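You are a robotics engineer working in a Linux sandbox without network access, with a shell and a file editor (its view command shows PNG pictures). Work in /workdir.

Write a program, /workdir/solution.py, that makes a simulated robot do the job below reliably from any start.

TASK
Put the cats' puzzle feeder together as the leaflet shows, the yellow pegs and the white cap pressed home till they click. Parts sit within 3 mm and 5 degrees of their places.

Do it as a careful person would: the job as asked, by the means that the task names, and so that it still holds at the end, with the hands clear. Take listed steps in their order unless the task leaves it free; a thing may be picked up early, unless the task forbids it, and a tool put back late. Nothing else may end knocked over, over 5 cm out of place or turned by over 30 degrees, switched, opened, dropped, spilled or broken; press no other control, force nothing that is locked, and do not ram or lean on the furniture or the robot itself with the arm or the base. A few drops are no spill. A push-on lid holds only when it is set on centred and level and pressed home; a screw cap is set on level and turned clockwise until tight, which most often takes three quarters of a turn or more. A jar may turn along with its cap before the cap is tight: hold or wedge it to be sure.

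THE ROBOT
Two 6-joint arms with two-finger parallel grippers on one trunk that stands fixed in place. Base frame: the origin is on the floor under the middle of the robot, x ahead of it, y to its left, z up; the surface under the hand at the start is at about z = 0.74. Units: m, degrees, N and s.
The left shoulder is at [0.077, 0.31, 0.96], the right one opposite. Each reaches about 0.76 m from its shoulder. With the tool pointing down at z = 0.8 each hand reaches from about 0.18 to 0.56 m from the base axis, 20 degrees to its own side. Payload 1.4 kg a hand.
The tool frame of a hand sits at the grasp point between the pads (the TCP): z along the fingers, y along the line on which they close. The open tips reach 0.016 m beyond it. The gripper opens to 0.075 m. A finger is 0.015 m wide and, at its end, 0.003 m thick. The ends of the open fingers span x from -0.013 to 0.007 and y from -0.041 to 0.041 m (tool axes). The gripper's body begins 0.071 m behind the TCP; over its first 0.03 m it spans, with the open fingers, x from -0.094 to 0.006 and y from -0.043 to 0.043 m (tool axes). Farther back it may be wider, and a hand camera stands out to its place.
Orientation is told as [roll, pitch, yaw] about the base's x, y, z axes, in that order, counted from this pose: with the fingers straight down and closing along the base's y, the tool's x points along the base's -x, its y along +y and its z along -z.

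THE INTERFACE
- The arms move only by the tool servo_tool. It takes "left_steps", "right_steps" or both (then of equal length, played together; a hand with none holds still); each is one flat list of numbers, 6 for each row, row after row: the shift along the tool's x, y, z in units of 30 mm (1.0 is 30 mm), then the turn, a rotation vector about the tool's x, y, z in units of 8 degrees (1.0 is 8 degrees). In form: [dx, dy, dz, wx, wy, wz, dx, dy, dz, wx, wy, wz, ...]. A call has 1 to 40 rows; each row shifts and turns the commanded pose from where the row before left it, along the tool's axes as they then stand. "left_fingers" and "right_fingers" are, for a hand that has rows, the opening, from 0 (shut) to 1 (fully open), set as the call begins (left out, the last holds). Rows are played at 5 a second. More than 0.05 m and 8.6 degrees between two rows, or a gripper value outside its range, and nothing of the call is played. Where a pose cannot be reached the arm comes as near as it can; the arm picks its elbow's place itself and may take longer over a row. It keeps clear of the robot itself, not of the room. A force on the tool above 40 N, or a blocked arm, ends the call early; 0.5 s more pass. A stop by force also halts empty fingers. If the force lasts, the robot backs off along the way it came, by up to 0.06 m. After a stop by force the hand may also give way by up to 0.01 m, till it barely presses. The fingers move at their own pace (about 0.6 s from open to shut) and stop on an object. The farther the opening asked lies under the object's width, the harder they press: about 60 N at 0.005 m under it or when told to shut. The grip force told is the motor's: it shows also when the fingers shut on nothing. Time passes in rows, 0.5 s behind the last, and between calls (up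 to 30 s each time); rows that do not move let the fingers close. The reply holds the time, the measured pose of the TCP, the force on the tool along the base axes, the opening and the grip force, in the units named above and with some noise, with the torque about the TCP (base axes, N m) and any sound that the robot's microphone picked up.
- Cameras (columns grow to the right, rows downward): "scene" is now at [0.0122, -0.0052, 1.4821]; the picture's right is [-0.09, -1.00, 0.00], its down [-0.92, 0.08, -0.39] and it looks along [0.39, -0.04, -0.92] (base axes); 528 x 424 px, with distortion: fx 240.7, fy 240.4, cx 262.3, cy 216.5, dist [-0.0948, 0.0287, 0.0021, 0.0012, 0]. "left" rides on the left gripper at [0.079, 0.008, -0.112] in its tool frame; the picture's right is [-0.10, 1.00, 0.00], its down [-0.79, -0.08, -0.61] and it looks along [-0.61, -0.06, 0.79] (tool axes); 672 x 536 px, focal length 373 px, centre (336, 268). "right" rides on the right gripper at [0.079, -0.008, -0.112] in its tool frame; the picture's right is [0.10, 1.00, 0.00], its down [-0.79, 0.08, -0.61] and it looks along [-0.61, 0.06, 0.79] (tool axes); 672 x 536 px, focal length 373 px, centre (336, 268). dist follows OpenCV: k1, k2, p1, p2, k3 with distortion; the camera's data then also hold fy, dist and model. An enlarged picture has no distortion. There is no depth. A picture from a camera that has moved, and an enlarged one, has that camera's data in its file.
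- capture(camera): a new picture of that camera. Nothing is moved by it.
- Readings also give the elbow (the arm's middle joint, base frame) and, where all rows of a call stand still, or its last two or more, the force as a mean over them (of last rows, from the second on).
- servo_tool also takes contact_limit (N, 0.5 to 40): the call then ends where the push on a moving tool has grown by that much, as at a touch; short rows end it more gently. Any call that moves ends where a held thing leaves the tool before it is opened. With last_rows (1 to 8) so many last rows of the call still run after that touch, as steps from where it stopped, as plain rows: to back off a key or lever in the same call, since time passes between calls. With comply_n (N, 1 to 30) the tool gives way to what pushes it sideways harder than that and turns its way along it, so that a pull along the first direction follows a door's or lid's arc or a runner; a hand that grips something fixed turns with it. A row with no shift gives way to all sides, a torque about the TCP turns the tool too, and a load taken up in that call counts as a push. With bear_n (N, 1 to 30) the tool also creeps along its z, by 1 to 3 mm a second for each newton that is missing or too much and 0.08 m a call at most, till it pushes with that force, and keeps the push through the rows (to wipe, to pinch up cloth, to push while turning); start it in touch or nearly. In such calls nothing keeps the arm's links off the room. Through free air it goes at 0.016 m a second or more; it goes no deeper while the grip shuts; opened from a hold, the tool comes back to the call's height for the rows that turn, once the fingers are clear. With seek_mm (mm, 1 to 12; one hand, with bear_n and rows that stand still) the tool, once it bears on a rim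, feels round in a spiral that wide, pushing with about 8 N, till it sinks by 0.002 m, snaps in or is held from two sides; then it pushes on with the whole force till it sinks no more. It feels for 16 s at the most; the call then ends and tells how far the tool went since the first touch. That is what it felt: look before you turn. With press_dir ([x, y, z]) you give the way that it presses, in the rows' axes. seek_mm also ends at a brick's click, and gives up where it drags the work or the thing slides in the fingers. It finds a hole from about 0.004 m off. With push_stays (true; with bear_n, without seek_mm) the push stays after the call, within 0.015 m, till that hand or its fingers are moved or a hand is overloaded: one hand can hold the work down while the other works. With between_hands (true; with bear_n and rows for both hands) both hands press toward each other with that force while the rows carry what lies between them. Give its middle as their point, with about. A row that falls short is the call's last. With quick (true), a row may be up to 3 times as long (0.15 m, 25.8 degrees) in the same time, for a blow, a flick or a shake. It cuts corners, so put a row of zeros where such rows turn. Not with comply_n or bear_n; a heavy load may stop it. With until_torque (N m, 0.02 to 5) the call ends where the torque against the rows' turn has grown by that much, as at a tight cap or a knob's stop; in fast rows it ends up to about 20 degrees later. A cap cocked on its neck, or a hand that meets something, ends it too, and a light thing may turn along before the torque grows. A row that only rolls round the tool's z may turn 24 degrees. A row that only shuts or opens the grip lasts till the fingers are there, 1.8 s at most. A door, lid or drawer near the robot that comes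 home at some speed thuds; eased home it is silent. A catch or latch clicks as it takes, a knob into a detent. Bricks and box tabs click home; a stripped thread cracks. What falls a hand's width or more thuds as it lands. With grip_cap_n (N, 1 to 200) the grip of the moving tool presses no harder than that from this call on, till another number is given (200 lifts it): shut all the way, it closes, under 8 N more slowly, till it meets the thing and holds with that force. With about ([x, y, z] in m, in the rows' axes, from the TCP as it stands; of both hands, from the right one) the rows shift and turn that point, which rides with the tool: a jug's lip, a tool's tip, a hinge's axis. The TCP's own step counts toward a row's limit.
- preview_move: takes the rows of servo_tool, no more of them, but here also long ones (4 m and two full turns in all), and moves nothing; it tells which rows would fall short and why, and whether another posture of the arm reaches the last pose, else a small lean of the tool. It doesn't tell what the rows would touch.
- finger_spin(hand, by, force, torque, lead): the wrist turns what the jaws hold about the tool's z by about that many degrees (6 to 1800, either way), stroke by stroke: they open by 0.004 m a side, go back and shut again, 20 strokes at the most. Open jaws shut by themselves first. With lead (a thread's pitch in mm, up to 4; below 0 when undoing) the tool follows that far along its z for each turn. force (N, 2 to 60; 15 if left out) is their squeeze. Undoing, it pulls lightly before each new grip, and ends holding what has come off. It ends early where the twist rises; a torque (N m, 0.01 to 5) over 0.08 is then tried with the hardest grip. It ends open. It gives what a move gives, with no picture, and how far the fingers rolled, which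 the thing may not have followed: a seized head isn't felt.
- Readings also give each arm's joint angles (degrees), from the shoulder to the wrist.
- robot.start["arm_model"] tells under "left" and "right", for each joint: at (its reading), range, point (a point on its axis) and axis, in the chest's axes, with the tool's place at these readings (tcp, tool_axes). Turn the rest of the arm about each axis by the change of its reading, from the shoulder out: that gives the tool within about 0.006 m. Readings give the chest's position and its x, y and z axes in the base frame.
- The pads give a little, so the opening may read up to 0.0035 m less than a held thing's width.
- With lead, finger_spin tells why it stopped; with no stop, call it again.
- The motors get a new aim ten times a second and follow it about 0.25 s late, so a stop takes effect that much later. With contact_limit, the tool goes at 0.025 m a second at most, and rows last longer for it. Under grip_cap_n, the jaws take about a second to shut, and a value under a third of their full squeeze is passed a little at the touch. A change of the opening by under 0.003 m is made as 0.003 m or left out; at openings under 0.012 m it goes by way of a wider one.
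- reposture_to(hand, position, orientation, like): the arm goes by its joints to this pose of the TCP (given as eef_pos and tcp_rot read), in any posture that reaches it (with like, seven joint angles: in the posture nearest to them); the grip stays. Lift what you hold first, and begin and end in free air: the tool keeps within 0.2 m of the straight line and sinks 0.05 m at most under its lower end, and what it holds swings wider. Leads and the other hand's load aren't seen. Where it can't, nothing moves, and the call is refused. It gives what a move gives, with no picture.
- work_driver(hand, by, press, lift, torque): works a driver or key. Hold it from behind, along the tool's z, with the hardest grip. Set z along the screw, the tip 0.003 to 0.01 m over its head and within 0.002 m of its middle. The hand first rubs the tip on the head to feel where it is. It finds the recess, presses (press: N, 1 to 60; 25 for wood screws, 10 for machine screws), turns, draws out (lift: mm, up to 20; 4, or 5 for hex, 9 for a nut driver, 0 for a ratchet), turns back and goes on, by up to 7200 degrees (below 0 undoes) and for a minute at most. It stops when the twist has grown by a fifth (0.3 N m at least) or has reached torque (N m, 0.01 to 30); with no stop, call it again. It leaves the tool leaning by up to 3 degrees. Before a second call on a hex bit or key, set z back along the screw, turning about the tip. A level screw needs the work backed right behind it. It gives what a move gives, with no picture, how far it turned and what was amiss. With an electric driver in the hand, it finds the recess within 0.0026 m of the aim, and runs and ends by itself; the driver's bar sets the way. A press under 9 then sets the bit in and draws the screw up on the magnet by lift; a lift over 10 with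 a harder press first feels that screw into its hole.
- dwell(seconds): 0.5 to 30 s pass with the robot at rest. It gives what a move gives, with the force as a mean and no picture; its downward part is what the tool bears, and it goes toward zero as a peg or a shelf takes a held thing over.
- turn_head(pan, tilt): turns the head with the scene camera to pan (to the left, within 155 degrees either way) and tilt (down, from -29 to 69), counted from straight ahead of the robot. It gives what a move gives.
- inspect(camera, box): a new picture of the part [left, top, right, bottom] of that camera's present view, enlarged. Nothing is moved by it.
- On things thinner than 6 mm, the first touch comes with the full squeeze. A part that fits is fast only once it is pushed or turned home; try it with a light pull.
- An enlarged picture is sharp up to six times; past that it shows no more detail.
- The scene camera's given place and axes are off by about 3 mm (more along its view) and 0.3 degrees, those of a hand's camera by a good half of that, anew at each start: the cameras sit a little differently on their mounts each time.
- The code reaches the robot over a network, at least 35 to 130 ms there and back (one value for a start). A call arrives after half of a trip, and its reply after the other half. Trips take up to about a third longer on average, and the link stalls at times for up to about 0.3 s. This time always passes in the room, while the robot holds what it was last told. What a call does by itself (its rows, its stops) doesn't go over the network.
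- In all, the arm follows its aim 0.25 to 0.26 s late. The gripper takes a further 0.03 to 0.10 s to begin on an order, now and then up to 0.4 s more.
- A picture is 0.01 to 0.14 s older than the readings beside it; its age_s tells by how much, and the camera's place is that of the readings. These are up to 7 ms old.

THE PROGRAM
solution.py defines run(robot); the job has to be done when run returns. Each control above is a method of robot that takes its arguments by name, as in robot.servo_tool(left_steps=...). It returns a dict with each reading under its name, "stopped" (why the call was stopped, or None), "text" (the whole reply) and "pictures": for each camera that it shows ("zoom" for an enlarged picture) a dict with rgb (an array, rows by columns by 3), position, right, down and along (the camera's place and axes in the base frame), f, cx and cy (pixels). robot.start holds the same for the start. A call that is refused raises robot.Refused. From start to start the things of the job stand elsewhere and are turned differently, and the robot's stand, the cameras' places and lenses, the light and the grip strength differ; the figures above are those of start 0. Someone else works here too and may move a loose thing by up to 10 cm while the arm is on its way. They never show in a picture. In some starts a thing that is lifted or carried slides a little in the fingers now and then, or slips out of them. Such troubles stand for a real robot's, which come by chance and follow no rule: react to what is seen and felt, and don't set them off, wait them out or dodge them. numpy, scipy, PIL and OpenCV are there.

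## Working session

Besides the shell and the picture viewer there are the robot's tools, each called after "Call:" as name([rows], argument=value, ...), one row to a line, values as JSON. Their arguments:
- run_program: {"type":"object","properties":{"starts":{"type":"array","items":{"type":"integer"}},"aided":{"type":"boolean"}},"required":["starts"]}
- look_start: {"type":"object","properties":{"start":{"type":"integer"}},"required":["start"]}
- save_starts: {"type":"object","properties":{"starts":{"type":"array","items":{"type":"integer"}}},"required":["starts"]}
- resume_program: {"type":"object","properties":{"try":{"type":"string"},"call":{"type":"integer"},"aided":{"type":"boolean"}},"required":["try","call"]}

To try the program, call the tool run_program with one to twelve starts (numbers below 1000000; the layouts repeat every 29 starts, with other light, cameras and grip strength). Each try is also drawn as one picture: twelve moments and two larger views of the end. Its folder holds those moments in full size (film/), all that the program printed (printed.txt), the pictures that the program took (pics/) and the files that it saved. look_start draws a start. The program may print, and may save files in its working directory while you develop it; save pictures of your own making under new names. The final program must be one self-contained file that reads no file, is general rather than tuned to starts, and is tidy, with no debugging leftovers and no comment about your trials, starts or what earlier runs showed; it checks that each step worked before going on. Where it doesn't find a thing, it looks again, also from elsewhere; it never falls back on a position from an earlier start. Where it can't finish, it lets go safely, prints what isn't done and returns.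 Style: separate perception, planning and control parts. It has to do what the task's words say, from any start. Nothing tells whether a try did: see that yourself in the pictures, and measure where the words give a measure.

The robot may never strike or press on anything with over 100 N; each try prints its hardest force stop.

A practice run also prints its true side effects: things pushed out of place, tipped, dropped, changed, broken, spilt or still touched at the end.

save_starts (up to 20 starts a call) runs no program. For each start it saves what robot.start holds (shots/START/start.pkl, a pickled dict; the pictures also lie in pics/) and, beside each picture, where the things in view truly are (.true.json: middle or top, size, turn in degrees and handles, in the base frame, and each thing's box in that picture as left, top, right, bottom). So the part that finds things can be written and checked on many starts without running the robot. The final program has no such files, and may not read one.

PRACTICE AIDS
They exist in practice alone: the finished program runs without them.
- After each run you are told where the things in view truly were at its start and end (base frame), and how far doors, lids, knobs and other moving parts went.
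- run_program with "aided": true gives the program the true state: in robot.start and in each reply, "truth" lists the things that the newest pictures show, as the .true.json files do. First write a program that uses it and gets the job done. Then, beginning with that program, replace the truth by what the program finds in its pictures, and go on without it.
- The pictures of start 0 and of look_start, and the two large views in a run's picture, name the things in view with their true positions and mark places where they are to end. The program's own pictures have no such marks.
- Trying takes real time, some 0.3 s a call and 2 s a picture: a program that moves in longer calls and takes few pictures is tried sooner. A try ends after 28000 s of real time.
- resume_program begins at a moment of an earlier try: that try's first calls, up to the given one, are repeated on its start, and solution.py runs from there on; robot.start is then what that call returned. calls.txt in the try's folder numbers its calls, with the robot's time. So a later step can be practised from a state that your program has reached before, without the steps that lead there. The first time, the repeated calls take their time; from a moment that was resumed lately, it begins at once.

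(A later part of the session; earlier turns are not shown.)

```bash
cd /workdir && cat src/f_hands.py
```

```text
# ======================================================================================================================
# Perception: what the hands' cameras tell
# ======================================================================================================================

def about(origin, other):
    """The matrix that turns a twist about one origin into the same motion as a twist about another."""
    return np.block([[np.eye(3), np.cross(other - origin, np.eye(3))], [np.zeros((3, 3)), np.eye(3)]])


class ArmModel:
    """Learns by how much a tool's true pose differs from what the motors tell (a Kalman filter).

    The unknowns are offsets of the joints, the tool and the arm's base, the joints' sag and play under the links'
    weight, and a remainder that holds only near the place where it was measured.
    """
    LASTING = np.r_[[0.04] * 6, [0.003] * 3, [0.02] * 3, [0.004] * 3, [0.02] * 3, 0.003, 0.003, 0.01, 0.01, [0.01] * 3]
    LOCAL = np.r_[[0.0015] * 3, [0.005] * 3]
    LOCAL_REACH = 0.15
    MASSES = np.array([1.4, 1.0, 0.45, 0.4, 0.6])

    def __init__(self, side):
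        self.side = side
        self.state = np.zeros(len(self.LASTING) + 6)
        self.covariance = np.diag(np.r_[self.LASTING, self.LOCAL] ** 2)
        self.measured_at = np.eye(4)

    def design(self, read):
        """The tool's twist for each unknown."""
        points, axes, _ = arm_frames(solve_arm(read, self.side)[0], self.side)
        joints = np.swapaxes(np.concatenate([np.cross(axes, read[..., None, :3, 3] - points), axes], -1), -1, -2)
        middles = np.stack([points[..., 1:3, :].mean(-2), points[..., 2:4, :].mean(-2), points[..., 3, :],
                            points[..., 4, :], apply(read, (-0.04, 0, -0.11))], -2)
        borne = np.triu(np.tile(self.MASSES, (5, 1)))  # the masses that each joint bears
        moments = borne @ middles - borne.sum(1, keepdims=True) * points[..., 1:, :]
        torques = np.sum(np.cross(moments, -9.8 * Z) * axes[..., 1:, :], -1)[..., None, :]
        tool, plain = np.zeros(joints.shape), np.broadcast_to(np.eye(6), joints.shape)
        tool[..., :3, :3] = tool[..., 3:, 3:] = read[..., :3, :3]
        return np.concatenate([joints, tool, plain, joints[..., 1:5] * torques[..., :4],
                               joints[..., 3:] * np.tanh(torques[..., 2:] / 0.05), plain], -1)

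    def fading(self, read):
        """The share of each unknown that holds at a pose: the remainder fades away from where it was measured."""
        distance, angle = gap(read, self.measured_at)
        kept = np.exp(-((distance + 0.002 * angle) / self.LOCAL_REACH) ** 2 / 2)
        return np.where(np.arange(len(self.state)) < len(self.LASTING), 1.0, kept[..., None])

    def belief(self, read):
        """The state and its covariance at a pose."""
        fading = self.fading(read)
        fresh = np.diag(np.r_[0 * self.LASTING, (1.08 - fading[-1] ** 2) * self.LOCAL ** 2])
        return fading * self.state, self.covariance * np.outer(fading, fading) + fresh

    def true(self, read):
        return nudged(read, (self.design(read) @ (self.fading(read) * self.state)[..., None])[..., 0])

    def read(self, true, rounds=3):
        """What the motors tell when the tool is at that pose."""
        read = true
        for _ in range(rounds):
            read = nudged(read, twist_between(self.true(read), true))
        return read

    def spread(self, read, origin):
        """The covariance of the tool's twist about an origin."""
        design = about(read[:3, 3], origin) @ self.design(read)
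        return design @ self.belief(read)[1] @ design.T

    def learn(self, read, expected, seen, spread, remaining):
        """Takes in that the hand's camera saw a thing elsewhere than expected.

        spread and remaining are the covariances of that difference before and after the fit.
        """
        state, covariance = self.belief(read)
        design, believed = self.design(read), self.true(read)
        implied = expected @ inverse(seen) @ believed
        change = about(read[:3, 3], expected[:3, 3])
        gain = covariance @ (change @ design).T @ np.linalg.inv(spread)
        self.state = state + gain @ change @ (twist_between(read, implied) - design @ state)
        self.covariance = covariance - gain @ (spread - remaining) @ gain.T
        self.measured_at = read


def find_fingers(view, width):
    """How far off their place a picture, given in the tool's frame, shows the fingertips; or None."""
    pieces = finger_pieces(1, width / 2, FINGER[1:4]) + finger_pieces(-1, width / 2, FINGER[1:4])

    def measure(hand, reach):
        points, normals = silhouette(view, [apply(hand, piece) for piece in pieces], 1.5)
        tips = points[:, 2] > hand[2, 3] - 0.029
        return [find_edges(view, points[tips], normals[tips], reach * view.scale(np.zeros(3)), view.cover([]),
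                           hollow_strength)]
    hand, _, edges = refine(np.eye(4), measure, spread_of(0.002, 0.01), (0.007, 0.005, 0.003, 0.002, 0.001))
    found, looked = agreement(edges, 0.0004)
    return hand[:3, 3] if found > 0.6 * looked else None


def hand_mask(view, tool, width):
    return view.cover([apply(tool, piece) for piece in hand_pieces(width)], 0.0007 * view.scale(tool[:3, 3]) + 1)


def slide_board(view, board, seated, hidden, reach):
    """Turns the board about the camera, by so many pixels at most, to where its edges best meet the picture's."""
    brightness = np.log(cv2.GaussianBlur(view.rgb.sum(2), (0, 0), 2) + 0.05)
    yellowness = np.log(cv2.GaussianBlur((view.rgb[..., 0] + 0.02) / (view.rgb[..., 2] + 0.02), (0, 0), 2))
    slopes = [[np.pad(g * ~hidden, 2 * reach) for g in np.gradient(image)] for image in (brightness, -yellowness)]
    shifts = np.arange(-reach, reach + 1, 2)

    def swung(rotvec):
        return view.camera @ pose(turn(rotvec)) @ inverse(view.camera)
    best = (-np.inf, board)
    rolls, approaches = np.radians(np.arange(-4, 5) * reach / 32), np.array([-1, 0, 1]) * reach / 8000
    for roll, nearer in itertools.product(rolls, approaches):
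        guess = shifted(swung(roll * Z) @ board, nearer * view.camera[:3, 2])
        total = -0.0002 * np.float32(np.add.outer(shifts ** 2, shifts ** 2)) * (64 / reach) ** 2
        outlines = board_circles(view, guess, seated, 8), rectangle_rim(view, guess, BOARD_HALF, BOARD_TOP, 0.008)
        for (points, normals), (down, right) in zip(outlines, slopes):
            pixels = view.project(points)
            seen = view.inside(pixels, 1 - reach) & (view.local(points)[:, 2] > 0.03)
            for (x, y), (nx, ny) in zip(pixels[seen].astype(int) + reach, np.float32(normals[seen])):
                window = np.s_[y:y + 2 * reach + 1:2, x:x + 2 * reach + 1:2]
                total += np.clip(right[window] * nx + down[window] * ny, -0.05, 0.05)
        _, score, _, (x, y) = cv2.minMaxLoc(total)
        if score > best[0]:
            best = (score, swung(np.array([-shifts[y], shifts[x], 0]) / view.f) @ guess)
    return best[1]


def spot_board(view, board, seated, hidden, spread):
    """Fits the board in a hand's picture. Returns its pose, the covariance and the share of edges found."""
    def fit(start):
        seen, remaining, edges = refine(start, lambda b, reach: board_edges(view, b, seated, reach, hidden), spread,
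                                        (0.005, 0.003, 0.002, 0.0012, 0.0008), board)
        found, looked = agreement(edges)
        return seen, remaining, found / (looked + 10)
    fits = [fit(board)]
    if fits[0][2] < 0.75:
        unsure = np.sqrt(np.trace(spread[3:, 3:])) > 0.03
        fits.append(fit(slide_board(view, board, seated, hidden, 80 if unsure else 40)))
    return max(fits, key=lambda f: f[2])


def polish(view, part, hidden, spread, reaches, expected=None):
    """Fits a part near its pose; its score is the share of edges found."""
    seen, _, edges = refine(part.pose, lambda p, reach: part_edges(view, replace(part, pose=p), reach, hidden),
                            spread, reaches, expected)
    found, looked = agreement(edges)
    return replace(part, pose=seen, score=found / (looked + 4))


def look_alikes(part):
    """The other orientations that a part may have when it seems to lie so."""
    if part.kind is PEG and part.tilt > 45:
        return [rot(Z, 180) @ part.pose[:3, :3]]
    if part.kind is CAP:
        return resting_turns(CAP)[:2] + resting_turns(CAP)[2::3]
    return [np.eye(3)] if part.kind is LID and part.tilt > 8 else []


def spot_part(view, part, hidden, spread, loose):
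    """Looks for a part round about where it is expected; a loose one may also lie otherwise."""
    kind = part.kind
    near, window = view.crop(part.position, 1.5 * kind.radius + 0.03)
    like, hidden = likeness(kind, hsv(near.rgb)), hidden[window]
    if kind is CAP:
        like *= stands_out(near, hsv(near.rgb))

    def matches(turns):
        guesses = [pose(turned, part.position) for turned in turns]
        return match(near, kind, guesses, colour_evidence(kind, like, hidden), 0.022) if guesses else []

    def fit(start, bonus=0.0):
        reaches = (0.006, 0.004, 0.003, 0.002, 0.001)[2 * (kind is CAP):]
        guess = replace(part, pose=start) if np.allclose(start[:3, :3], part.pose[:3, :3]) else Part(kind, start)
        seen = polish(near, guess, hidden, spread, reaches, pose(start[:3, :3], part.position))
        edges = part_edges(near, seen, 0.001, hidden)
        return replace(seen, score=bonus + rating(near, seen, edges, like, hidden, 0.0007))
    fits = [fit(part.pose, 0.04), fit(matches([part.pose[:3, :3]])[0][1], 0.04)]
    if loose:
        fits += [fit(start) for _, start in matches(look_alikes(part))]
        if max(p.score for p in fits) < 0.72 and kind is not CAP:
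            fits += [fit(start, -0.04) for start in varied(kind, matches(likely_turns(kind)))]
    return max(fits, key=lambda p: p.score)


def spot_held(view, tool, held, hidden, slack):
    """Fits a part in the fingers, which may have slid or swung about the line on which they close.

    held and the result are given in the tool's frame; slack scales how far it may have moved.
    """
    frame = np.kron(np.eye(2), tool[:3, :3])
    spread = frame @ spread_of((0.002 * slack, 0.0005, 0.002 * slack), (1, 4 * slack, 1.5)) @ frame.T
    part, reaches = held.within(tool), (0.004, 0.003, 0.002, 0.001, 0.0006)

    def support(candidate):
        return agreement(part_edges(view, candidate, 0.0006, hidden))[0]
    seen = polish(view, part, hidden, spread, reaches[2 * (slack < 1 or held.kind is CAP):])
    if seen.score < 0.7:
        swung = [turned_about(part.pose, apply(tool, 0.008 * Z), rot(tool[:3, 1], a)) for a in range(-40, 41, 10)]
        evidence = colour_evidence(held.kind, likeness(held.kind, hsv(view.rgb)), hidden)
        for start in [part.pose] + [start for _, start in match(view, held.kind, swung, evidence, 0.015)[:4]]:
            slid = shifted(start, -tool[:3, 1] * ((start - part.pose)[:3, 3] @ tool[:3, 1]))
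            other = polish(view, replace(part, pose=slid), hidden, spread, reaches)
            if other.score > seen.score + 0.1 and support(other) > support(seen):
                seen = other
    return seen.within(inverse(tool))
```

```bash
cd /workdir && cat src/h_control.py | sed -n 1,360p
```

```text
# ======================================================================================================================
# Control: the head and the arms
# ======================================================================================================================

class Setback(Exception):
    """A step didn't work."""


class Stopped(Setback):
    """The robot ended a move early."""


class Head:
    """The scene camera."""
    TILT = 57
    FIELD = box_corners((0.19, -0.66, TABLE), (SHELVES, 0.66, TABLE + 0.06))

    def __init__(self, robot):
        self.robot, self.pan, self.tiles, self.correction = robot, None, [], np.eye(4)

    def turn_to(self, pan):
        """Turns the head, and lays out the tiles that cover the table in its picture."""
        self.robot.turn_head(pan=pan, tilt=self.TILT)
        picture = self.robot.capture(camera="scene")["pictures"]["scene"]
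        lens = np.array([[picture["f"], 0, picture["cx"]], [0, picture.get("fy", picture["f"]), picture["cy"]], Z])
        pixels = cv2.projectPoints(apply(inverse(camera_pose(picture)), self.FIELD), np.zeros(3), np.zeros(3), lens,
                                   np.array(picture.get("dist", np.zeros(5))))[0][:, 0]
        size = np.array(picture["rgb"].shape[1::-1])
        low, high = np.maximum(pixels.min(0), 2), np.minimum(pixels.max(0), size - 2)
        step = (high - low) / (4, 2)
        self.tiles = [np.int32([*(low + step * cell - 2), *(low + step * cell + step + 2)]).tolist()
                      for cell in itertools.product(range(4), range(2))]
        self.pan = pan

    def overview(self, pan=0):
        if pan != self.pan:
            self.turn_to(pan)
        picture = stitch([self.robot.inspect(camera="scene", box=box)["pictures"]["zoom"] for box in self.tiles])
        camera = camera_pose(picture) @ self.correction
        gains = white_balance(View.of(picture, camera))
        return without_glare(View.of(picture, camera, gains), gains[0])


class Arm:
    """One arm. It is moved by the true poses of its tool, and looks through its hand's camera."""

    def __init__(self, robot, side):
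        self.robot, self.side, self.model = robot, side, ArmModel(side)
        self.take_in(robot.start)
        picture = robot.start["pictures"][side]
        self.given_mount = self.mount = inverse(self.read) @ camera_pose(picture)
        self.lens, self.gains = View.of(picture, self.mount), np.ones(3)
        self.held = None  # the part in the fingers, in the tool's frame
        self.clicked = False  # whether a click was heard since the last grip

    def take_in(self, reply):
        roll, pitch, yaw = reply[self.side + "_tcp_rot"]
        self.read = pose(rot(Z, yaw) @ rot(Y, pitch) @ rot(X, roll) @ DOWN, reply[self.side + "_eef_pos"])
        self.width = reply[self.side + "_grip_width"]

    def listen(self, reply):
        self.clicked |= "snap" in reply["text"]
        return reply

    @property
    def tool(self):
        return self.model.true(self.read)

    @property
    def eye(self):
        return (self.tool @ self.mount)[:3, 3]

    @property
    def load(self):
        """The held part, in the base frame."""
        return self.held.within(self.tool)

    def play(self, poses, width=None, **options):
        """Moves the tool by the steps between read poses."""
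        steps = inverse(poses[:-1]) @ poses[1:]
        rows = np.c_[steps[:, :3, 3] / 0.03, np.degrees(rotvec_of(steps[:, :3, :3])) / 8]
        if width is not None:
            options[self.side + "_fingers"] = float(np.clip(width / OPEN, 0, 1))
        for first in range(0, len(rows), 40):
            options[self.side + "_steps"] = rows[first:first + 40].ravel().tolist()
            reply = self.listen(self.robot.servo_tool(**options))
            self.take_in(reply)
            if self.held and self.width < 0.0015:
                lost, self.held = self.held, None
                raise Setback(f"the {lost.kind.name} slipped out")
            if reply["stopped"]:
                raise Stopped(f"the {self.side} arm was stopped: {reply['stopped']}")

    def stay(self, rows, width=None, **options):
        self.play(np.array([self.read] * (rows + 1)), width, **options)

    def go(self, goal, step=0.02, width=None):
        """Moves in a straight line; slowly, and with a pause at the end, where the arm is nearly stretched."""
        read = self.model.read(goal)
        if elbow_angle(self.side, read) < LEAST_ELBOW:
            raise Setback(f"the {self.side} arm doesn't reach that far")
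        if elbow_angle(self.side, read) > STEADY_ELBOW:
            return self.play(blend(self.read, read, step), width)
        return self.play(np.concatenate([blend(self.read, read, min(step, 0.006)), [read] * 5]), width)

    def shift(self, offset, step=0.01):
        self.go(shifted(self.tool, offset), step)

    def rise(self, height, direction=Z):
        """Draws back by that much, and inward as far as the reach asks for. After a push, it takes several goes."""
        inward = -unit(from_shoulder(self.side, self.tool[:3, 3]))
        goals = shifted(self.tool, height * direction + np.outer(np.arange(0, 0.05, 0.002), inward))
        goal = goals[np.argmax(elbow_angle(self.side, self.model.read(goals)) > LEAST_ELBOW + 4)]
        for _ in range(3):
            if (goal - self.tool)[:3, 3] @ direction > 0.01:
                self.go(goal, 0.012)

    def close_in(self, offset):
        """A step down that makes up for most of a small error aside; all of it would overshoot."""
        self.shift(offset * (0.7, 0.7, 1), 0.007)

    def reach(self, goal, way):
        """The last of the way to a grip. The joints' friction holds the tool back, so it aims a little farther."""
        self.shift((goal - self.tool)[:3, 3] + 0.002 * way, 0.005)
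        if (goal - self.tool)[:3, 3] @ way > 0.0005:
            self.shift((goal - self.tool)[:3, 3] + 0.001 * way, 0.005)

    def swing(self, goal, width=None):
        way = joint_way(self.side, self.read, self.model.read(goal))
        pause = 8 * int(elbow_angle(self.side, way[-1]) < STEADY_ELBOW)
        self.play(np.concatenate([way, way[-1:].repeat(pause, 0)]), width)

    def travel(self, goal, relief, width=None):
        """Goes up as far as needed, across, and down to the goal."""
        points = hand_points(max(self.width, width or 0))[::2]
        if self.held:
            points = np.vstack([points, self.held.skin()[::5]])
        first, last = clear_stations(self.model, np.array([self.tool, goal]), relief, points)
        if gap(self.tool, first)[0] > 0.004:
            self.go(first, 0.03)
        self.swing(last, width)
        if gap(last, goal)[0] > 0.004:
            self.go(goal, 0.03)

    @property
    def parking(self):
        """The pose beside the table in which the arm is out of the way and out of the head's view."""
        return self.model.true(forward(np.array([70 * SIDE[self.side], 0, 95, 75, 0, 0]), self.side))

    @property
    def standby(self):
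        """The pose over the arm's end of the table in which the head can see the board."""
        point = np.array([0.3, 0.43 * SIDE[self.side], 0.93])
        return pose(facing(self.side, point, 5, 0), point)

    def grip(self, width):
        """Shuts the fingers on something of about that width; a thin wall that is curved holds them farther apart."""
        self.clicked = False
        self.stay(3, 0.0, grip_cap_n=200)
        if not max(width - 0.0045, 0.0015) < self.width < max(width + 0.004, 0.012):
            raise Setback(f"the {self.side} fingers shut to {self.width:.4f} m instead of {width:.4f} m")

    def let_go(self):
        """Opens the fingers a little; in a gap less far, so that they don't jam in it."""
        self.held, wanted = None, min(self.width + RELEASE, OPEN)
        self.stay(2, wanted)
        if self.width < wanted - 0.0015:
            log('  HEMMED', wanted * 1000, self.width * 1000)  #dbg
            self.stay(2, self.width - 0.005)

    def press(self, force, rows):
        """Bears straight down. The push builds up over some seconds, and stays."""
        self.stay(rows, bear_n=force, press_dir=(-self.tool[2, :3]).tolist())

    def ease(self):
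        """Ends a push: a stop at a touch brings the soft arm's aim back to where the tool is."""
        with suppress(Stopped):
            self.play(raised(self.read, -0.0036 * np.arange(7)), contact_limit=0.5)

    def press_till_click(self, force, shoves=0):
        """Pushes straight down, step by step up to a force. Shoves after that are harder, but also push outward."""
        aims = pushing_aim(self.read, self.side, np.linspace(0, force, 13))
        before = self.tool  #dbg
        with suppress(Stopped):
            for first, last in ((0, 7), (7, 10), (10, 12)):
                if not self.clicked:
                    self.play(aims[first:last + 1])
                    log('  ff', force * last / 12, self.clicked, _tw(before, self.tool), _FORCE[self.side])  #dbg
            for _ in range(shoves):
                if not self.clicked:
                    self.play(raised(self.read, -0.006 * np.arange(3)))
                    log('  shove', self.clicked, _tw(before, self.tool), _FORCE[self.side])  #dbg
        self.ease()
        log('  after', self.clicked, _tw(before, self.tool), _FORCE[self.side], 'r', reach_to(self.side, self.tool[:3, 3]))  #dbg

    def look(self, point=None, radius=0.0):
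        """A picture, enlarged round a point if one is given, and the pixels in it that the hand hides."""
        if point is None:
            picture = self.listen(self.robot.capture(camera=self.side))["pictures"][self.side]
        else:
            point = apply(inverse(self.tool), point)
            half = np.clip(radius * self.lens.scale(point), 50, 260) * np.array([1.25, 1])
            middle = np.clip(self.lens.project(point), half, self.lens.size - half)
            box = np.int32([*(middle - half), *(middle + half)]).tolist()
            picture = self.listen(self.robot.inspect(camera=self.side, box=box))["pictures"]["zoom"]
        self.read = camera_pose(picture) @ inverse(self.given_mount)
        view = View.of(picture, self.tool @ self.mount, self.gains)
        return view, hand_mask(view, self.tool, self.width + 0.0015 * bool(self.held))

    def calibrate_camera(self):
        """Finds the camera's colour cast and its true place on the hand, by looking at the fingers over the table."""
        for y in (0.27, 0.33, 0.21):
            self.swing(pose(rot(Z, 20 * SIDE[self.side]) @ rot(Y, -5) @ DOWN, (0.22, y * SIDE[self.side], 0.93)), OPEN)
            self.gains = np.ones(3)
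            view, _ = self.look()
            self.gains = white_balance(view)
            offset = find_fingers(replace(view, rgb=view.rgb * np.float32(self.gains), camera=self.mount), self.width)
            if offset is not None:
                self.mount = shifted(self.mount, -offset)
                return

    def find_board(self, scene, board, slack):
        """Looks at the board near where it is expected, and learns from it how far off the arm is.

        slack scales how far the board itself may be from there. Returns the board's pose.
        """
        view, hidden = self.look()
        parts = [p for p in scene.loose if view.local(p.position)[2] > 0.05] + ([self.load] if self.held else [])
        hidden |= view.cover([piece for part in parts for piece in part.pieces()], 5)
        tool, origin = self.tool, board[:3, 3]
        astray = spread_of((0.002 * slack, 0.002 * slack, 0.0004), (0.1, 0.1, 0.5 * slack))
        spread = self.model.spread(self.read, origin) + astray
        seen, remaining, share = spot_board(view, board, scene.seated, hidden, spread)
        surprise = twist_between(board, seen)
        if share < 0.45:
            raise Setback(f"the {self.side} hand doesn't see the board where it was")
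        if surprise @ np.linalg.solve(spread, surprise) < 40:
            self.model.learn(self.read, board, seen, spread, remaining)
        return self.tool @ inverse(tool) @ seen

    def find_part(self, part, spread, loose):
        """Looks for a part near where it is expected."""
        view, hidden = self.look(part.position, part.kind.radius + 0.03)
        hidden |= view.cover(self.load.pieces() if self.held else [], 6)
        seen = spot_part(view, part, hidden, spread, loose)
        if seen.score < 0.5:
            raise Setback(f"the {self.side} hand doesn't see the {part.kind.name} where it was")
        return seen

    def learn_from(self, part, seen):
        """Learns how far off the arm is from a part that the head and the hand both saw clearly. Returns it as seen."""
        tool, expected, found = self.tool, pose(position=part.position), pose(position=seen.position)
        spread = self.model.spread(self.read, part.position) + spread_of(0.003, 45)
        surprise = twist_between(expected, found)
        clear = seen.score > 0.87 and turn_apart(part.kind, seen.pose, part.pose) < 8
        log('  learn', clear, surprise[:3], 'sigma', np.sqrt(np.diag(spread))[:3], 'chi', surprise @ np.linalg.solve(spread, surprise))  #dbg
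        if clear and surprise @ np.linalg.solve(spread, surprise) < 20:
            self.model.learn(self.read, expected, found, spread, 0 * spread)
        return seen.within(self.tool @ inverse(tool))

    def check_part(self, part, spread, cover=()):
        """Measures a part that has just been seen or placed; cover is what else hides it."""
        view, hidden = self.look(part.position, part.kind.radius + 0.012)
        return polish(view, part, hidden | view.cover(cover, 12), spread, (0.005, 0.003, 0.002, 0.001, 0.0006))

    def check_held(self, slack):
        """Measures how the held part sits in the fingers."""
        view, hidden = self.look(self.load.position, self.held.kind.radius + 0.012)
        self.held = spot_held(view, self.tool, self.held, hidden, slack)


# ======================================================================================================================
# Control: the steps of the job
# ======================================================================================================================

LOOKING_HEIGHT = 0.045  # from how far above its grip a hand first looks at a thing


def grasp(arm, pick, scene):
    """Grips a loose part. If it lies otherwise than planned for, returns it as it is seen and leaves it."""
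    part = pick.part
    arm.travel(raised(pick.tool, LOOKING_HEIGHT), Relief.of(scene), pick.opening)
    seen = arm.learn_from(part, arm.find_part(part, spread_of((0.008, 0.008, 0.003), 6), loose=True))
    moved = np.linalg.norm(seen.position - part.position) > 0.024
    if moved or turn_apart(part.kind, seen.pose, part.pose) > 14:
        return scene.corrected(part, seen, moved)
    ground, motion = Relief(scene.supports(), []), motion_onto(part, seen)
    goal = motion @ ground.landed(pick.tool, pick.opening)
    up, aside = way_in(goal), -pick.scoop * goal[:3, 1]
    # Where a finger stands on the ground, the hand has to follow it down as it closes.
    grounded = ground.room(pick.tool, paired(TIP_POINTS, pick.opening)) < 0.003 * abs(goal[2, 1])
    arm.go(shifted(goal, 0.024 * up + aside))
    closer = arm.check_part(seen, spread_of((0.003, 0.003, 0.002), 2))
    if closer.score < 0.35:
        raise Setback(f"the {part.kind.name} has moved")
    goal = shifted(goal, closer.position - seen.position)
    if lower_finger(part, goal).any():  # landing aslant, it would skid into the part and set it rolling
        for height in (0.012, 0.006):
            arm.close_in(goal[:3, 3] + 0.003 * up + (height - 0.003) * Z - arm.tool[:3, 3])
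            log('  near', (arm.tool - goal)[:3, 3])  #dbg
        arm.press(5, 6)
        log('  down', (arm.tool - goal)[:3, 3])  #dbg
        arm.stay(3, 0.0, grip_cap_n=6)
        log('  slow', arm.width * 1000, (arm.tool - goal)[:3, 3])  #dbg
    else:
        arm.close_in(goal[:3, 3] + 0.010 * up + aside - arm.tool[:3, 3])
        arm.reach(goal, -up)
        if (arm.tool - goal)[:3, 3] @ up > 0.007:
            raise Setback(f"the fingers have landed on something beside the {part.kind.name}")
        if grounded:
            arm.press(5, 4)
    arm.grip(pick.grip.width)
    arm.held = gripped(closer, arm.tool, pick.grip)
    if grounded:
        arm.ease()
    return None


def put_down(arm, move, relief):
    arm.travel(raised(move.tool, 0.03), relief)
    arm.go(raised(move.tool, 0.002), 0.01)
    arm.press(2, 3)
    arm.ease()
    arm.let_go()
    arm.rise(0.05, way_in(arm.tool))


def take_over(taker, giver, grip):
    """Grips the part that the other hand offers."""
    offered = giver.load
    taker.go(backed(offered.pose @ grip.tool, 0.05))
    seen = taker.find_part(offered, spread_of(0.007, 3), loose=False)
    goal = motion_onto(offered, seen) @ offered.pose @ grip.tool
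    taker.go(backed(goal, 0.024))
    fingers = [apply(motion_onto(offered, seen) @ giver.tool, piece) for piece in hand_pieces(giver.width)]
    closer = taker.check_part(seen, spread_of(0.003, 2), fingers)
    goal = shifted(goal, closer.position - seen.position)
    taker.go(backed(goal, 0.008), 0.008)
    taker.reach(goal, goal[:3, 2])
    held = gripped(closer, taker.tool, grip)
    taker.grip(grip.width)
    taker.held = held


def hand_over(giver, taker, move, relief):
    """Passes the held part on. Each hand comes in from its own side, and the one that ends empty leaves."""
    taking = move.taking
    waiting = backed(move.tool @ taking.tool, 0.045)
    giver.travel(shifted(move.tool, 0.07 * SIDE[giver.side] * Y), relief)
    taker.travel(shifted(waiting, 0.06 * SIDE[taker.side] * Y), relief, taking.opening)
    giver.go(move.tool)
    giver.check_held(1)
    try:
        take_over(taker, giver, taking.grip)
    finally:
        empty = giver if taker.held else taker
        empty.let_go()
        empty.go(backed(empty.tool, 0.05), 0.015)
        empty.shift(0.08 * SIDE[empty.side] * Y, 0.03)
        empty.travel(empty.parking, relief)
```

```bash
cd /workdir && cat src/h_control.py | sed -n 360,680p
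```

```text
        empty.travel(empty.parking, relief)
    taker.check_held(1.5)


class Insertion:
    """Brings a held part to its seat: it lands it, sees whether it is over its opening, and only then presses."""
    ATTEMPTS = 8

    def __init__(self, arm, planner, seat):
        self.arm, self.planner, self.scene, self.seat, self.kind = arm, planner, planner.scene, seat, seat.kind
        self.board, self.bias = self.scene.board, np.zeros(3)

    @property
    def goal(self):
        return self.seat.within(self.board)

    @property
    def depth(self):
        """How far the part's foot is in."""
        return self.goal.entry[2] - self.arm.load.foot[2]

    def measure_part(self, slack):
        if self.seat.sunk > 0:
            self.arm.held.sunk = min(self.depth, self.seat.sunk)
        self.arm.check_held(slack)

    def measure(self, slack):
        self.measure_part(slack)
        if self.kind is CAP:  # the spinner tells best where the axle is
            expected = next(seat for seat in SEATS if seat.kind is SPINNER).within(self.board)
            seen = self.arm.find_part(expected, spread_of(0.005, (0.7, 0.7, 8)), loose=True)
            self.board = shifted(self.board, seen.position - expected.position)
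        else:
            self.board = self.arm.find_board(self.scene, self.board, slack)
        if gap(self.board, self.scene.board)[0] > 0.02:
            raise Setback("the board has moved")

    def hover(self):
        """Brings the part high over its seat. Tells whether it still sits in the fingers as it did."""
        arm, before = self.arm, self.arm.held
        move = self.planner.seating(arm.side, arm.held, arm.width)
        if not move:
            raise Setback(f"the {self.kind.name} can't be seated as it is held")
        arm.travel(raised(move.tool, self.kind.depth + 0.048), self.planner.relief)
        self.measure(1)
        return turn_apart(self.kind, before.pose, arm.held.pose) < 10

    def land(self):
        """Lines the part up, and comes down in one steady descent till it touches or is in."""
        arm = self.arm
        for _ in range(3):
            seated = motion_onto(arm.load, self.goal) @ arm.tool
            arm.go(shifted(seated, (self.kind.depth + 0.017) * Z + self.bias), 0.015)
            self.measure(0.5)
            if turn_apart(self.kind, arm.load.pose, self.goal.pose) < 3.5:
                break
        for height in (0.007, -0.002):
            arm.close_in(self.goal.entry + self.bias + height * Z - arm.load.foot)
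        arm.press(4, 3 if self.kind.clicks else 5)

    def press_home(self):
        """Presses the landed part down, and tells whether it went in."""
        arm = self.arm
        if not self.kind.clicks:
            arm.press(8, 4 + int(self.kind.depth / 0.003))
            arm.ease()
            self.measure(0.5)
            return self.depth > min(self.kind.depth - 0.0035, 0.014)
        arm.press_till_click(20)
        for force, shoves in ((26, 4), (16, 7)):
            if not arm.clicked:
                self.measure_part(0.5)
                log('  depth', self.depth * 1000)  #dbg
                if self.depth < self.kind.depth - 0.007:
                    return False
                arm.press_till_click(force, shoves)
        return True

    def settle(self):
        """Presses the landed part home if it stands over its opening; else notes by how much it missed and lifts it."""
        arm = self.arm
        self.measure(0.5)
        foot, entry = arm.load.foot, self.goal.entry
        miss = landing_miss(foot, entry, arm.eye)
        log('landed', self.kind.name, 'foot-entry', foot - entry, 'miss', miss, 'tilt', angle_between(arm.load.pose[:3, 2], self.board[:3, 2]))  #dbg
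        aside = np.linalg.norm([miss[:2], (foot - entry)[:2]], axis=1)
        if (arm.clicked or self.depth > 0.003 or aside.min() < self.kind.capture + 0.0005) and self.press_home():
            return True
        error = [miss[:2], (foot - entry)[:2]][int(self.depth > 0.003)]
        self.bias[:2] -= 0.6 * error * min(1, 0.003 / np.linalg.norm(error))
        arm.rise(0.04 + self.depth)
        return False

    def bring_home(self, landed):
        if landed and self.settle():
            return
        for _ in range(self.ATTEMPTS):
            if self.hover():
                self.land()
                if self.settle():
                    return
        raise Setback(f"the {self.kind.name} doesn't go in")

    def check_seated(self):
        with_part = replace(self.scene, seated=self.scene.seated + [self.seat])
        self.board = self.arm.find_board(with_part, self.board, 1)
        seen = self.arm.check_part(self.goal, spread_of(0.003, 3))
        log('finish', self.kind.name, seen.position - self.goal.position, seen.score)  #dbg
        if seen.score < 0.4 or np.linalg.norm(seen.position - self.goal.position) > 0.005:
            raise Setback(f"the {self.kind.name} doesn't sit right")

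    def carry_out(self, landed=False):
        """A part that is to click counts as seated by its click alone; any other by how it is seen to sit."""
        arm = self.arm
        try:
            self.bring_home(landed)
        except Setback:
            if not arm.clicked:
                raise
        if arm.clicked:
            self.scene.seated.append(self.seat)
        arm.let_go()
        arm.rise(0.045)
        if not self.kind.clicks:
            self.check_seated()
            self.scene.seated.append(self.seat)
        elif not arm.clicked:
            raise Setback(f"the {self.kind.name} hasn't clicked")


def drag_board(arm, drag, scene):
    relief = Relief.of(scene)
    arm.travel(raised(drag.tool, 0.055), relief, drag.width + RELEASE)
    board = arm.find_board(scene, scene.board, 1)
    if gap(board, scene.board)[0] > 0.02:
        raise Setback("the board has moved")
    goal = board @ inverse(scene.board) @ drag.tool
    arm.go(raised(goal, 0.02))
    for height in (0.009, 0):
        arm.close_in((raised(goal, height) - arm.tool)[:3, 3])
    arm.grip(drag.width)
    arm.play(arm.model.read(drag.motions @ arm.tool))
    arm.let_go()
    arm.rise(0.05)
    scene.board = drag.motions[-1] @ scene.board


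# ======================================================================================================================
# Control: the job
# ======================================================================================================================

class Job:
    """Looks at the table, does the next thing that is due, and looks again."""
    TRIES = 11  # for each seat
    DRAGS = 6
    PANS = (0, 15, -15)
    LOOKOUTS = [(0.3, 0.55), (0.55, 0.55), (0.68, 0.35), (0.45, 0.3), (0.28, 0.2), (0.4, 0.0), (0.62, 0.05)]

    def __init__(self, robot):
        self.robot, self.head = robot, Head(robot)
        self.arms = {side: Arm(robot, side) for side in SIDE}
        self.models = {side: arm.model for side, arm in self.arms.items()}
        self.scene, self.drags, self.failed_picks = None, 0, []

    @property
    def seated(self):
        return self.scene.seated if self.scene else []

    def prepare(self):
        """Gets the arms out of the view, and calibrates the cameras and the arms on the board."""
        for arm in self.arms.values():
            arm.calibrate_camera()
            arm.swing(arm.parking)
        for pan in self.PANS:
            view = self.head.overview(pan)
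            board = find_board(view, [], view.cover([]))
            if board is not None:
                self.head.correction = level_camera(view, board)
                break
        self.look_round()
        relief = Relief.of(self.scene)
        for arm in self.arms.values():
            for spin, tilt in ((0, 10), (-50, 5), (50, 5), (0, 35)):
                tool = vantage(arm.model, relief, apply(self.scene.board, BOARD_TOP * Z), 0.15, spin, tilt)
                if tool is not None:
                    arm.travel(tool, relief)
                    with suppress(Setback):
                        arm.find_board(self.scene, self.scene.board, 0.2)
            arm.travel(arm.parking, relief)

    def look_round(self):
        """Surveys the table; if the board or the next part isn't found, also with the head turned aside."""
        scene = None
        for pan in self.PANS:
            scene = survey(self.head.overview(pan), self.seated) or scene
            if scene and (not scene.due() or scene.parts(scene.due()[0].kind)):
                break
        if not scene:
            raise Setback("the board isn't to be seen")
        self.scene = scene

    def search(self, kind):
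        """Looks for a part that the head doesn't see with the hands' cameras, from place to place."""
        relief = Relief.of(self.scene)
        for side, arm in self.arms.items():
            for x, y in self.LOOKOUTS:
                tool = vantage(arm.model, relief, np.array([x, y * SIDE[side], TABLE]), 0.17)
                if tool is not None:
                    arm.travel(tool, relief, OPEN)
                    view, hidden = arm.look()
                    self.scene.loose += [p for p in find_loose(view, self.scene, [kind], hidden) if p.score > 0.72]
                    if self.scene.parts(kind):
                        return
            self.park(side)
        raise Setback(f"no {kind.name} is to be seen")

    def advance(self, seat):
        """Draws the board near if that is due; else takes a part to the seat, or to where that is easier from."""
        if self.drags < self.DRAGS and remoteness(self.scene.board, self.seated) > 0.025:
            drag = plan_drag(self.scene, self.models)
            if drag:
                self.drags += 1
                return drag_board(self.arms[drag.side], drag, self.scene)
        if not self.scene.parts(seat.kind):
            self.search(seat.kind)
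        standing = self.scene.standing_in(seat)
        planner, arm = self.fetch(seat, standing)
        self.scene.loose.remove(planner.part)
        if planner.part is standing:
            return Insertion(arm, planner, seat).carry_out(landed=True)
        arm.rise(0.045)
        arm.check_held(1.5)
        move = planner.onward(arm.side, arm.held, arm.width)
        if isinstance(move, Handover) and move:
            giver, arm = arm, self.arms[move.taking.side]
            hand_over(giver, arm, move, planner.relief)
            move = planner.seating(arm.side, arm.held, arm.width)
        if not move:
            raise Setback(f"there is no way on with the {seat.kind.name}")
        if isinstance(move, PutDown):
            return put_down(arm, move, planner.relief)
        return Insertion(arm, planner, seat).carry_out()

    def fetch(self, seat, standing):
        """Grips the part that stands in the seat, or else the one with the best way there. Returns planner and arm."""
        for _ in range(3):
            if standing:
                planner = Planner(self.scene, standing, seat, self.models)
                pick = planner.pick_to_press()
            else:
                planners = [Planner(self.scene, part, seat, self.models) for part in self.scene.parts(seat.kind)]
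                planner, pick = choose_pick(planners, self.failed_picks)
            if not pick:
                raise Setback(f"no {seat.kind.name} can be reached")
            self.park(other_side(pick.side))
            self.failed_picks.append(pick.tool)
            otherwise = grasp(self.arms[pick.side], pick, self.scene)
            self.failed_picks.pop()
            if otherwise is None:
                return planner, self.arms[pick.side]
            planner.part.pose, planner.part.sunk = otherwise.pose, otherwise.sunk
        raise Setback(f"it isn't clear how the {seat.kind.name} lies")

    def park(self, side):
        arm = self.arms[side]
        if gap(arm.tool, arm.parking)[0] > 0.05:
            arm.travel(arm.parking, Relief.of(self.scene))

    def set_aside(self, arm, seat):
        """Sets the held part down on the table, after a look at where the board is now."""
        arm.rise(0.05)
        arm.travel(arm.standby, Relief.of(self.scene))
        view = self.head.overview(0)
        board = find_board(view, self.seated, view.cover([]))
        if board is not None:
            self.scene.board = board
        arm.check_held(1.5)
        planner = Planner(self.scene, arm.load, seat, self.models)
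        move = planner.put_down(arm.side, arm.held, arm.width) or planner.put_down(arm.side, arm.held, arm.width, True)
        if move:
            put_down(arm, move, planner.relief)

    def recover(self, seat):
        """After a setback, gets the hands clear; an empty one first, and the other sets down what it holds."""
        for arm in sorted(self.arms.values(), key=lambda a: a.held is not None):
            for _ in range(3):
                with suppress(Setback, self.robot.Refused):
                    if arm.held:
                        self.set_aside(arm, seat)
                    if not arm.held and gap(arm.tool, arm.parking)[0] > 0.05:
                        arm.let_go()
                        arm.rise(0.04, way_in(arm.tool))
                        self.park(arm.side)
            if arm.held:
                raise Setback(f"the {arm.held.kind.name} can't be set down")

    def carry_out(self):
        self.prepare()
        tries = Counter()
        while (seat := next_seat(self.scene)) and tries[seat] < self.TRIES:
            tries[seat] += 1
            try:
                self.advance(seat)
                for side in SIDE:
                    self.park(side)
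            except (Setback, self.robot.Refused) as trouble:
                print("Setback:", trouble)
                self.recover(seat)
            self.look_round()


def run(robot):
    job = Job(robot)
    try:
        job.carry_out()
    except (Setback, robot.Refused) as trouble:
        print("Stopped:", trouble)
    missing = Counter(seat.kind.name for seat in SEATS if seat not in job.seated)
    print("Not seated: " + ", ".join(f"{count} x {name}" for name, count in missing.items()) if missing else
          "The feeder is put together.")
```

```bash
cd /workdir && cat dev/hb.py; cat dev/sm.sh; cat dev/ed.py; grep -n "def colour_evidence" -A14 src/*.py
```

```text
from lk import *
from multiprocessing import Pool
import re
def variant(view, tool, held, hidden, slack, top=4, dark=0.0, thr=0.7, gain=.1):
    frame = np.kron(np.eye(2), tool[:3, :3])
    spread = frame @ spread_of((0.002 * slack, 0.0005, 0.002 * slack), (1, 4 * slack, 1.5)) @ frame.T
    part, reaches = held.within(tool), (0.004, 0.003, 0.002, 0.001, 0.0006)
    def support(candidate):
        return agreement(part_edges(view, candidate, 0.0006, hidden))[0]
    seen = polish(view, part, hidden, spread, reaches[2 * (slack < 1 or held.kind is CAP):])
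    if seen.score < thr:
        swung = [turned_about(part.pose, apply(tool, 0.008 * Z), rot(tool[:3, 1], a)) for a in range(-40, 41, 10)]
        c=hsv(view.rgb)
        evidence = colour_evidence(held.kind, likeness(held.kind, c), hidden|(c[2]<dark))
        for start in [part.pose] + [start for _, start in match(view, held.kind, swung, evidence, 0.015)[:top]]:
            slid = shifted(start, -tool[:3, 1] * ((start - part.pose)[:3, 3] @ tool[:3, 1]))
            other = polish(view, replace(part, pose=slid), hidden, spread, reaches)
            if other.score > seen.score + gain and support(other) > support(seen):
                seen = other
    return seen.within(inverse(tool))
def one(f):
    d=rd(f); held=replace(d['held'],shaded=True); a=(d['view'],d['tool'],held,d['hidden'],d['slack'])
    rs=[variant(*a),variant(*a,4,.2,.82,.07),variant(*a,9,.2,.82,.07)]
    tw=lambda r: np.round(twist_between(rs[0].pose,r.pose)[[0,2,4]]*[1000,1000,57]).astype(int).tolist()
    return f[14:27]+' '+f[-13:-9]+f' sl{d["slack"]} sunk{held.sunk*1000:.0f} '+' | '.join(f'{r.score:.2f}'+(str(tw(r)) if i else '') for i,r in enumerate(rs)), max(r.score for r in rs)-rs[0].score
if __name__=='__main__':
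    fs=[];n=0
    for l in sorted(glob.glob('/workdir/runs/04[0-5]_start*/log.txt')):
        for line in open(l):
            m=re.match(r'(\d+)   held peg .* score ([\d.]+)',line)
            if m:
                n+=1
                if float(m[2])<.82: fs.append(l[:-7]+f'L{int(m[1]):04d}_held.pkl')
    print(n,len(fs)); k=0
    with Pool(2) as p:
        for o,g in p.imap(one,fs):
            if g>.02:
                k+=1
                if k<60: print(o,flush=True)
    print(k)
#!/bin/bash
# summary of a run: dev/sm.sh 034
for d in /workdir/runs/$1_start*; do echo "=== ${d##*start}: $(tail -1 $d/printed.txt | cut -c1-100)"; grep -E "SETBACK|Traceback|HEMMED" $d/log.txt | cut -c1-130 | awk '{k=$0; sub(/^[0-9]+ /,"",k); if(k!=p) print "   " $0; p=k}' | head -14; done
import sys
def sub(f,a,b,n=1):
    p='/workdir/src/'+f if not f.startswith('/') else f
    s=open(p).read()
    assert s.count(a)==n,(f,s.count(a),a[:80])
    open(p,'w').write(s.replace(a,b))
def between(f,a,b,new):
    p='/workdir/src/'+f if not f.startswith('/') else f
    s=open(p).read()
    assert s.count(a)==1,(f,s.count(a),a)
    i=s.index(a); j=s.index(b,i+1) if b else len(s)
    open(p,'w').write(s[:i]+new+s[j:])
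src/e_finding.py:217:def colour_evidence(kind, like, hidden):
src/e_finding.py-218-    return (2 * like - 1 if kind is not CAP else 1.3 * like - 0.3) * ~hidden
src/e_finding.py-219-
src/e_finding.py-220-
src/e_finding.py-221-def coverage(view, part, like, hidden):
src/e_finding.py-222-    """The share of a part's unhidden pixels that have its colour."""
src/e_finding.py-223-    mask = view.cover(part.pieces()) & ~hidden
src/e_finding.py-224-    return float(like[mask].mean()) if mask.any() else 0.0
src/e_finding.py-225-
src/e_finding.py-226-
src/e_finding.py-227-def cap_shading(view, cap):
src/e_finding.py-228-    """How well the light and shade on a cap fit its pose: what faces up is bright, and its bore is dark."""
src/e_finding.py-229-    side, spokes = lathe(*[(9, z) for z in range(-7, 7, 3)], count=16), np.tile(ring(1, 0, 16), (5, 1))
src/e_finding.py-230-    faces = lathe((1, 9), (4, 9), (6, 9), (6.7, -9), (1, -9), (2.5, -9), count=16)
src/e_finding.py-231-    points = apply(cap, np.vstack([side, faces]))
```

```bash
cd /workdir && cat dev/dbg.py | head -120; grep -n "def hsv" -A6 src/*.py; grep -n "def likeness" -A14 src/*.py
```

```text
# ---- development only: logging wrappers
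_F=open('log.txt','w'); _N=[0]; _T0=time.time(); _CALL=[0]; _SIM=[0]; _FORCE={}
def _fmt(x):
    if isinstance(x,np.ndarray): return '['+' '.join(f'{v*1000:.1f}' for v in x.ravel())+']'
    if isinstance(x,(float,np.floating)): return f'{x:.2f}'
    return str(x)
def log(*a): _F.write(f'{_CALL[0]} '+' '.join(_fmt(x) for x in a)+'\n'); _F.flush()
def _tw(a,b):
    t=twist_between(a,b); return '['+' '.join(f'{v*1000:.1f}' for v in t[:3])+' | '+' '.join(f'{v*57.3:.1f}' for v in t[3:])+']'
def _save(tag,view,**kw):
    _N[0]+=1; name=f'L{_CALL[0]:04d}_{tag}'
    jpg=cv2.imencode('.jpg',np.uint8(np.clip(view.rgb*170,0,255)),[1,95,cv2.IMWRITE_JPEG_SAMPLING_FACTOR,cv2.IMWRITE_JPEG_SAMPLING_FACTOR_444])[1]
    def pk(v):
        if isinstance(v,Part): return ('part',v.kind.name,v.pose,v.score,v.sunk)
        if isinstance(v,np.ndarray) and v.dtype==bool: return ('mask',cv2.imencode('.png',np.uint8(v))[1])
        return v
    pickle.dump(dict(jpg=jpg,camera=view.camera,f=view.f,centre=view.centre,**{k:pk(v) for k,v in kw.items()}),open(name+'.pkl','wb'))
def _wrap(name,after):
    f=globals()[name]
    def g(*a,**k):
        r=f(*a,**k); after(r,*a,**k); return r
    globals()[name]=g
def _a(r,view,board,seated,hidden,spread):
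    _save('board',view,board=board,seated=[SEATS.index(s) for s in seated],hidden=hidden,spread=spread,seen=r[0]); log('  board',_tw(board,r[0]),'share',r[2])
_wrap('spot_board',_a)
def _a(r,view,part,hidden,spread,loose): _save('part',view,part=part,hidden=hidden,spread=spread,seen=r); log('  part',part.kind.name,r.position-part.position,'turn',turn_apart(part.kind,part.pose,r.pose),'score',r.score)
_wrap('spot_part',_a)
def _a(r,view,tool,held,hidden,slack): _save('held',view,tool=tool,held=held,hidden=hidden,slack=slack,seen=r.within(tool)); log('  held',held.kind.name,_tw(held.pose,r.pose),'score',r.score)
_wrap('spot_held',_a)
def _a(r,view,width): _save('fingers',view,width=width); log('  fingers',r)
_wrap('find_fingers',_a)
def _a(r,view,seated):
    _save('survey',view,seated=[SEATS.index(s) for s in seated],scene=r and (r.board,[(p.kind.name,p.pose) for p in r.loose],r.trays,r.walls,r.table))
    log('SURVEY',f'real {time.time()-_T0:.0f} cpu {time.process_time():.0f} sim {_SIM[0]:.0f}',*(['none'] if r is None else [r.board[:2,3],heading(r.board[:3,0]),'seated',len(r.seated),'loose',len(r.loose),'trays',len(r.trays)]))
_wrap('survey',_a)
def _desc(side,T):
    q,m=solve_arm(T,side); return f"{side} r{reach_to(side,T[:3,3]):.2f} tilt{angle_between(T[:3,2],-Z):.0f} spin{q[5]:.0f} lean{q[4]:.0f} m{m:.0f} el{q[2]:.0f}"
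def _a(r,*a):
    p=r[1]
    if p: log('PICK',p.part.kind.name,p.part.position,'t',p.part.tilt,'merit',p.merit,_desc(p.side,p.tool),p.grip.family,f'w{p.grip.width*1000:.0f}+{(p.opening-p.grip.width)*1000:.0f} scoop{p.scoop*1000:.0f}')
_wrap('choose_pick',_a)
def _a(r,*a):
    if r: log('DRAG',_desc(r.side,r.tool),r.width*1000,(r.motions[-1]@a[0].board)[:2,3],heading((r.motions[-1]@a[0].board)[:3,0]))
_wrap('plan_drag',_a)
def _method(cls,name,after):
    f=getattr(cls,name)
    def g(*a,**k):
        r=f(*a,**k); after(r,*a,**k); return r
    setattr(cls,name,g)
def _a(r,*a):
    if r: log('ONWARD',type(r).__name__,r.merit,_desc(r.side,r.tool),*([_desc(r.taking.side,r.tool@r.taking.tool)] if isinstance(r,Handover) else [r.tool[:3,3]]))
_method(Planner,'onward',_a)
def _check(s,part,spread,cover=()):
    global polish
    old=polish
    def g(view,part,hidden,spread,reaches):
        r=old(view,part,hidden,spread,reaches); _save('check',view,part=part,hidden=hidden,spread=spread,seen=r); log('  check',part.kind.name,r.position-part.position,'turn',turn_apart(part.kind,part.pose,r.pose),'score',r.score); return r
    polish=g
    try: return _oldcheck(s,part,spread,cover)
    finally: polish=old
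_oldcheck=Arm.check_part; Arm.check_part=_check
_method(Arm,'go',lambda r,s,goal,*a,**k: log('    go',s.side[0],_tw(goal,s.tool),'w',s.width*1000) if len(a) and a[0]<.0081 or gap(goal,s.tool)[0]>.012 else None)
_method(Arm,'let_go',lambda r,s: log('  let go z',s.tool[2,3]*1000-740))
_method(Arm,'grip',lambda r,s,w: log('  grip',s.width*1000))
_method(Arm,'press',lambda r,s,f,n: log('  press',f,n,s.clicked,'z',s.tool[2,3]*1000-740))
_method(Arm,'ease',lambda r,s: log('  eased z',s.tool[2,3]*1000-740))
_method(Arm,'reach',lambda r,s,g,w: log('  reached',s.side[0],_tw(g,s.tool),'along',(s.tool-g)[:3,3]@w*1000))
_method(Planner,'pick_to_press',lambda r,s: log('PICK in place',r.merit,r.side))
class _Robot:
    def __init__(s,r): s.r=r; s.start=r.start; s.Refused=r.Refused
    def __getattr__(s,n):
        def g(**k):
            r=getattr(s.r,n)(**k); _CALL[0]+=1; _SIM[0]=r.get('time',_SIM[0])
            if n=='servo_tool':
                _FORCE.update({k:str(np.round(r[k+'_force']).astype(int).tolist()) for k in SIDE})
                extra=[l[:160] for l in r['text'].split('\n') if l and not l.startswith(('left_','right_','chest','head','time')) and 'joints allow' not in l and 'as much as was asked' not in l and 'stops so far' not in l]
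                if extra or (r['stopped'] and 'contact_limit' not in k): log('    !',extra,r['stopped'])
            return r
        return g
_method(Setback,'__init__',lambda r,s,*a: 'as much as was asked' in str(a) or log('SETBACK',*a))
_run=run
def run(robot):
    try: _run(_Robot(robot))
    except Exception: traceback.print_exc(file=sys.stdout); log(traceback.format_exc())
    log('END',f'real {time.time()-_T0:.0f} cpu {time.process_time():.0f} sim {_SIM[0]:.0f}')
src/d_vision.py:126:def hsv(rgb):
src/d_vision.py-127-    """Hue (degrees), saturation and value."""
src/d_vision.py-128-    return np.moveaxis(cv2.cvtColor(np.float32(rgb).reshape(1, -1, 3), cv2.COLOR_RGB2HSV).reshape(rgb.shape), -1, 0)
src/d_vision.py-129-
src/d_vision.py-130-
src/d_vision.py-131-def hue_near(hue, middle, tolerance):
src/d_vision.py-132-    return ramp(np.abs(wrap(hue - middle)), tolerance + 2, tolerance - 2)
src/d_vision.py:135:def likeness(kind, colours):
src/d_vision.py-136-    """How much colours (hue, saturation and value) look like a kind of part, from 0 to 1."""
src/d_vision.py-137-    hue, saturation, value = colours
src/d_vision.py-138-    if kind.colour is None:
src/d_vision.py-139-        return ramp(saturation, 0.23, 0.13) * ramp(value, 0.42, 0.52)
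src/d_vision.py-140-    middle, tolerance, least = kind.colour
src/d_vision.py-141-    like = hue_near(hue, middle, tolerance) * ramp(saturation, least - 0.08, least + 0.08)
src/d_vision.py-142-    if kind is CUP:  # its glossy wall mirrors the wood
src/d_vision.py-143-        like = np.maximum(like, hue_near(hue, 150, 35) * ramp(saturation, 0.16, 0.26) * ramp(hue, 100, 150))
src/d_vision.py-144-    if kind is LID:  # in yellow light it takes the rack's hue, and stays stronger
src/d_vision.py-145-        like = np.maximum(like, hue_near(hue, 27, 6) * ramp(saturation, 0.62, 0.70))
src/d_vision.py-146-    if kind is PEG:  # in the shade it turns toward orange, and stays stronger than any wood
src/d_vision.py-147-        like = np.maximum(like, hue_near(hue, 43, 9) * ramp(saturation, 0.68, 0.76))
src/d_vision.py-148-    return like * ramp(value, 0.03, 0.07)
src/d_vision.py-149-
```

```bash
cd /workdir/dev && sed -e "s/held peg .\* score/held (?:cup|lid|tunnel|spinner|cap) .* score/" -e "s/variant(\*a,9,.2,.82,.07)/variant(*a,4,.2,.7,.07)/" -e "s/04\[0-5\]/04[3-5]/" -e "s/return f\[14:27\]+' '/return held.kind.name+' '+f[14:27]+' '/" hb.py > hc.py && time timeout 550 python3 hc.py
```

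```text
1335 78
tunnel 043_start2040 0345 sl1.5 sunk-1000 0.37 | 0.45[-6, 20, -18] | 0.45[-6, 20, -18]
1
real	0m11.956s
user	0m21.387s
sys	0m0.395s
```

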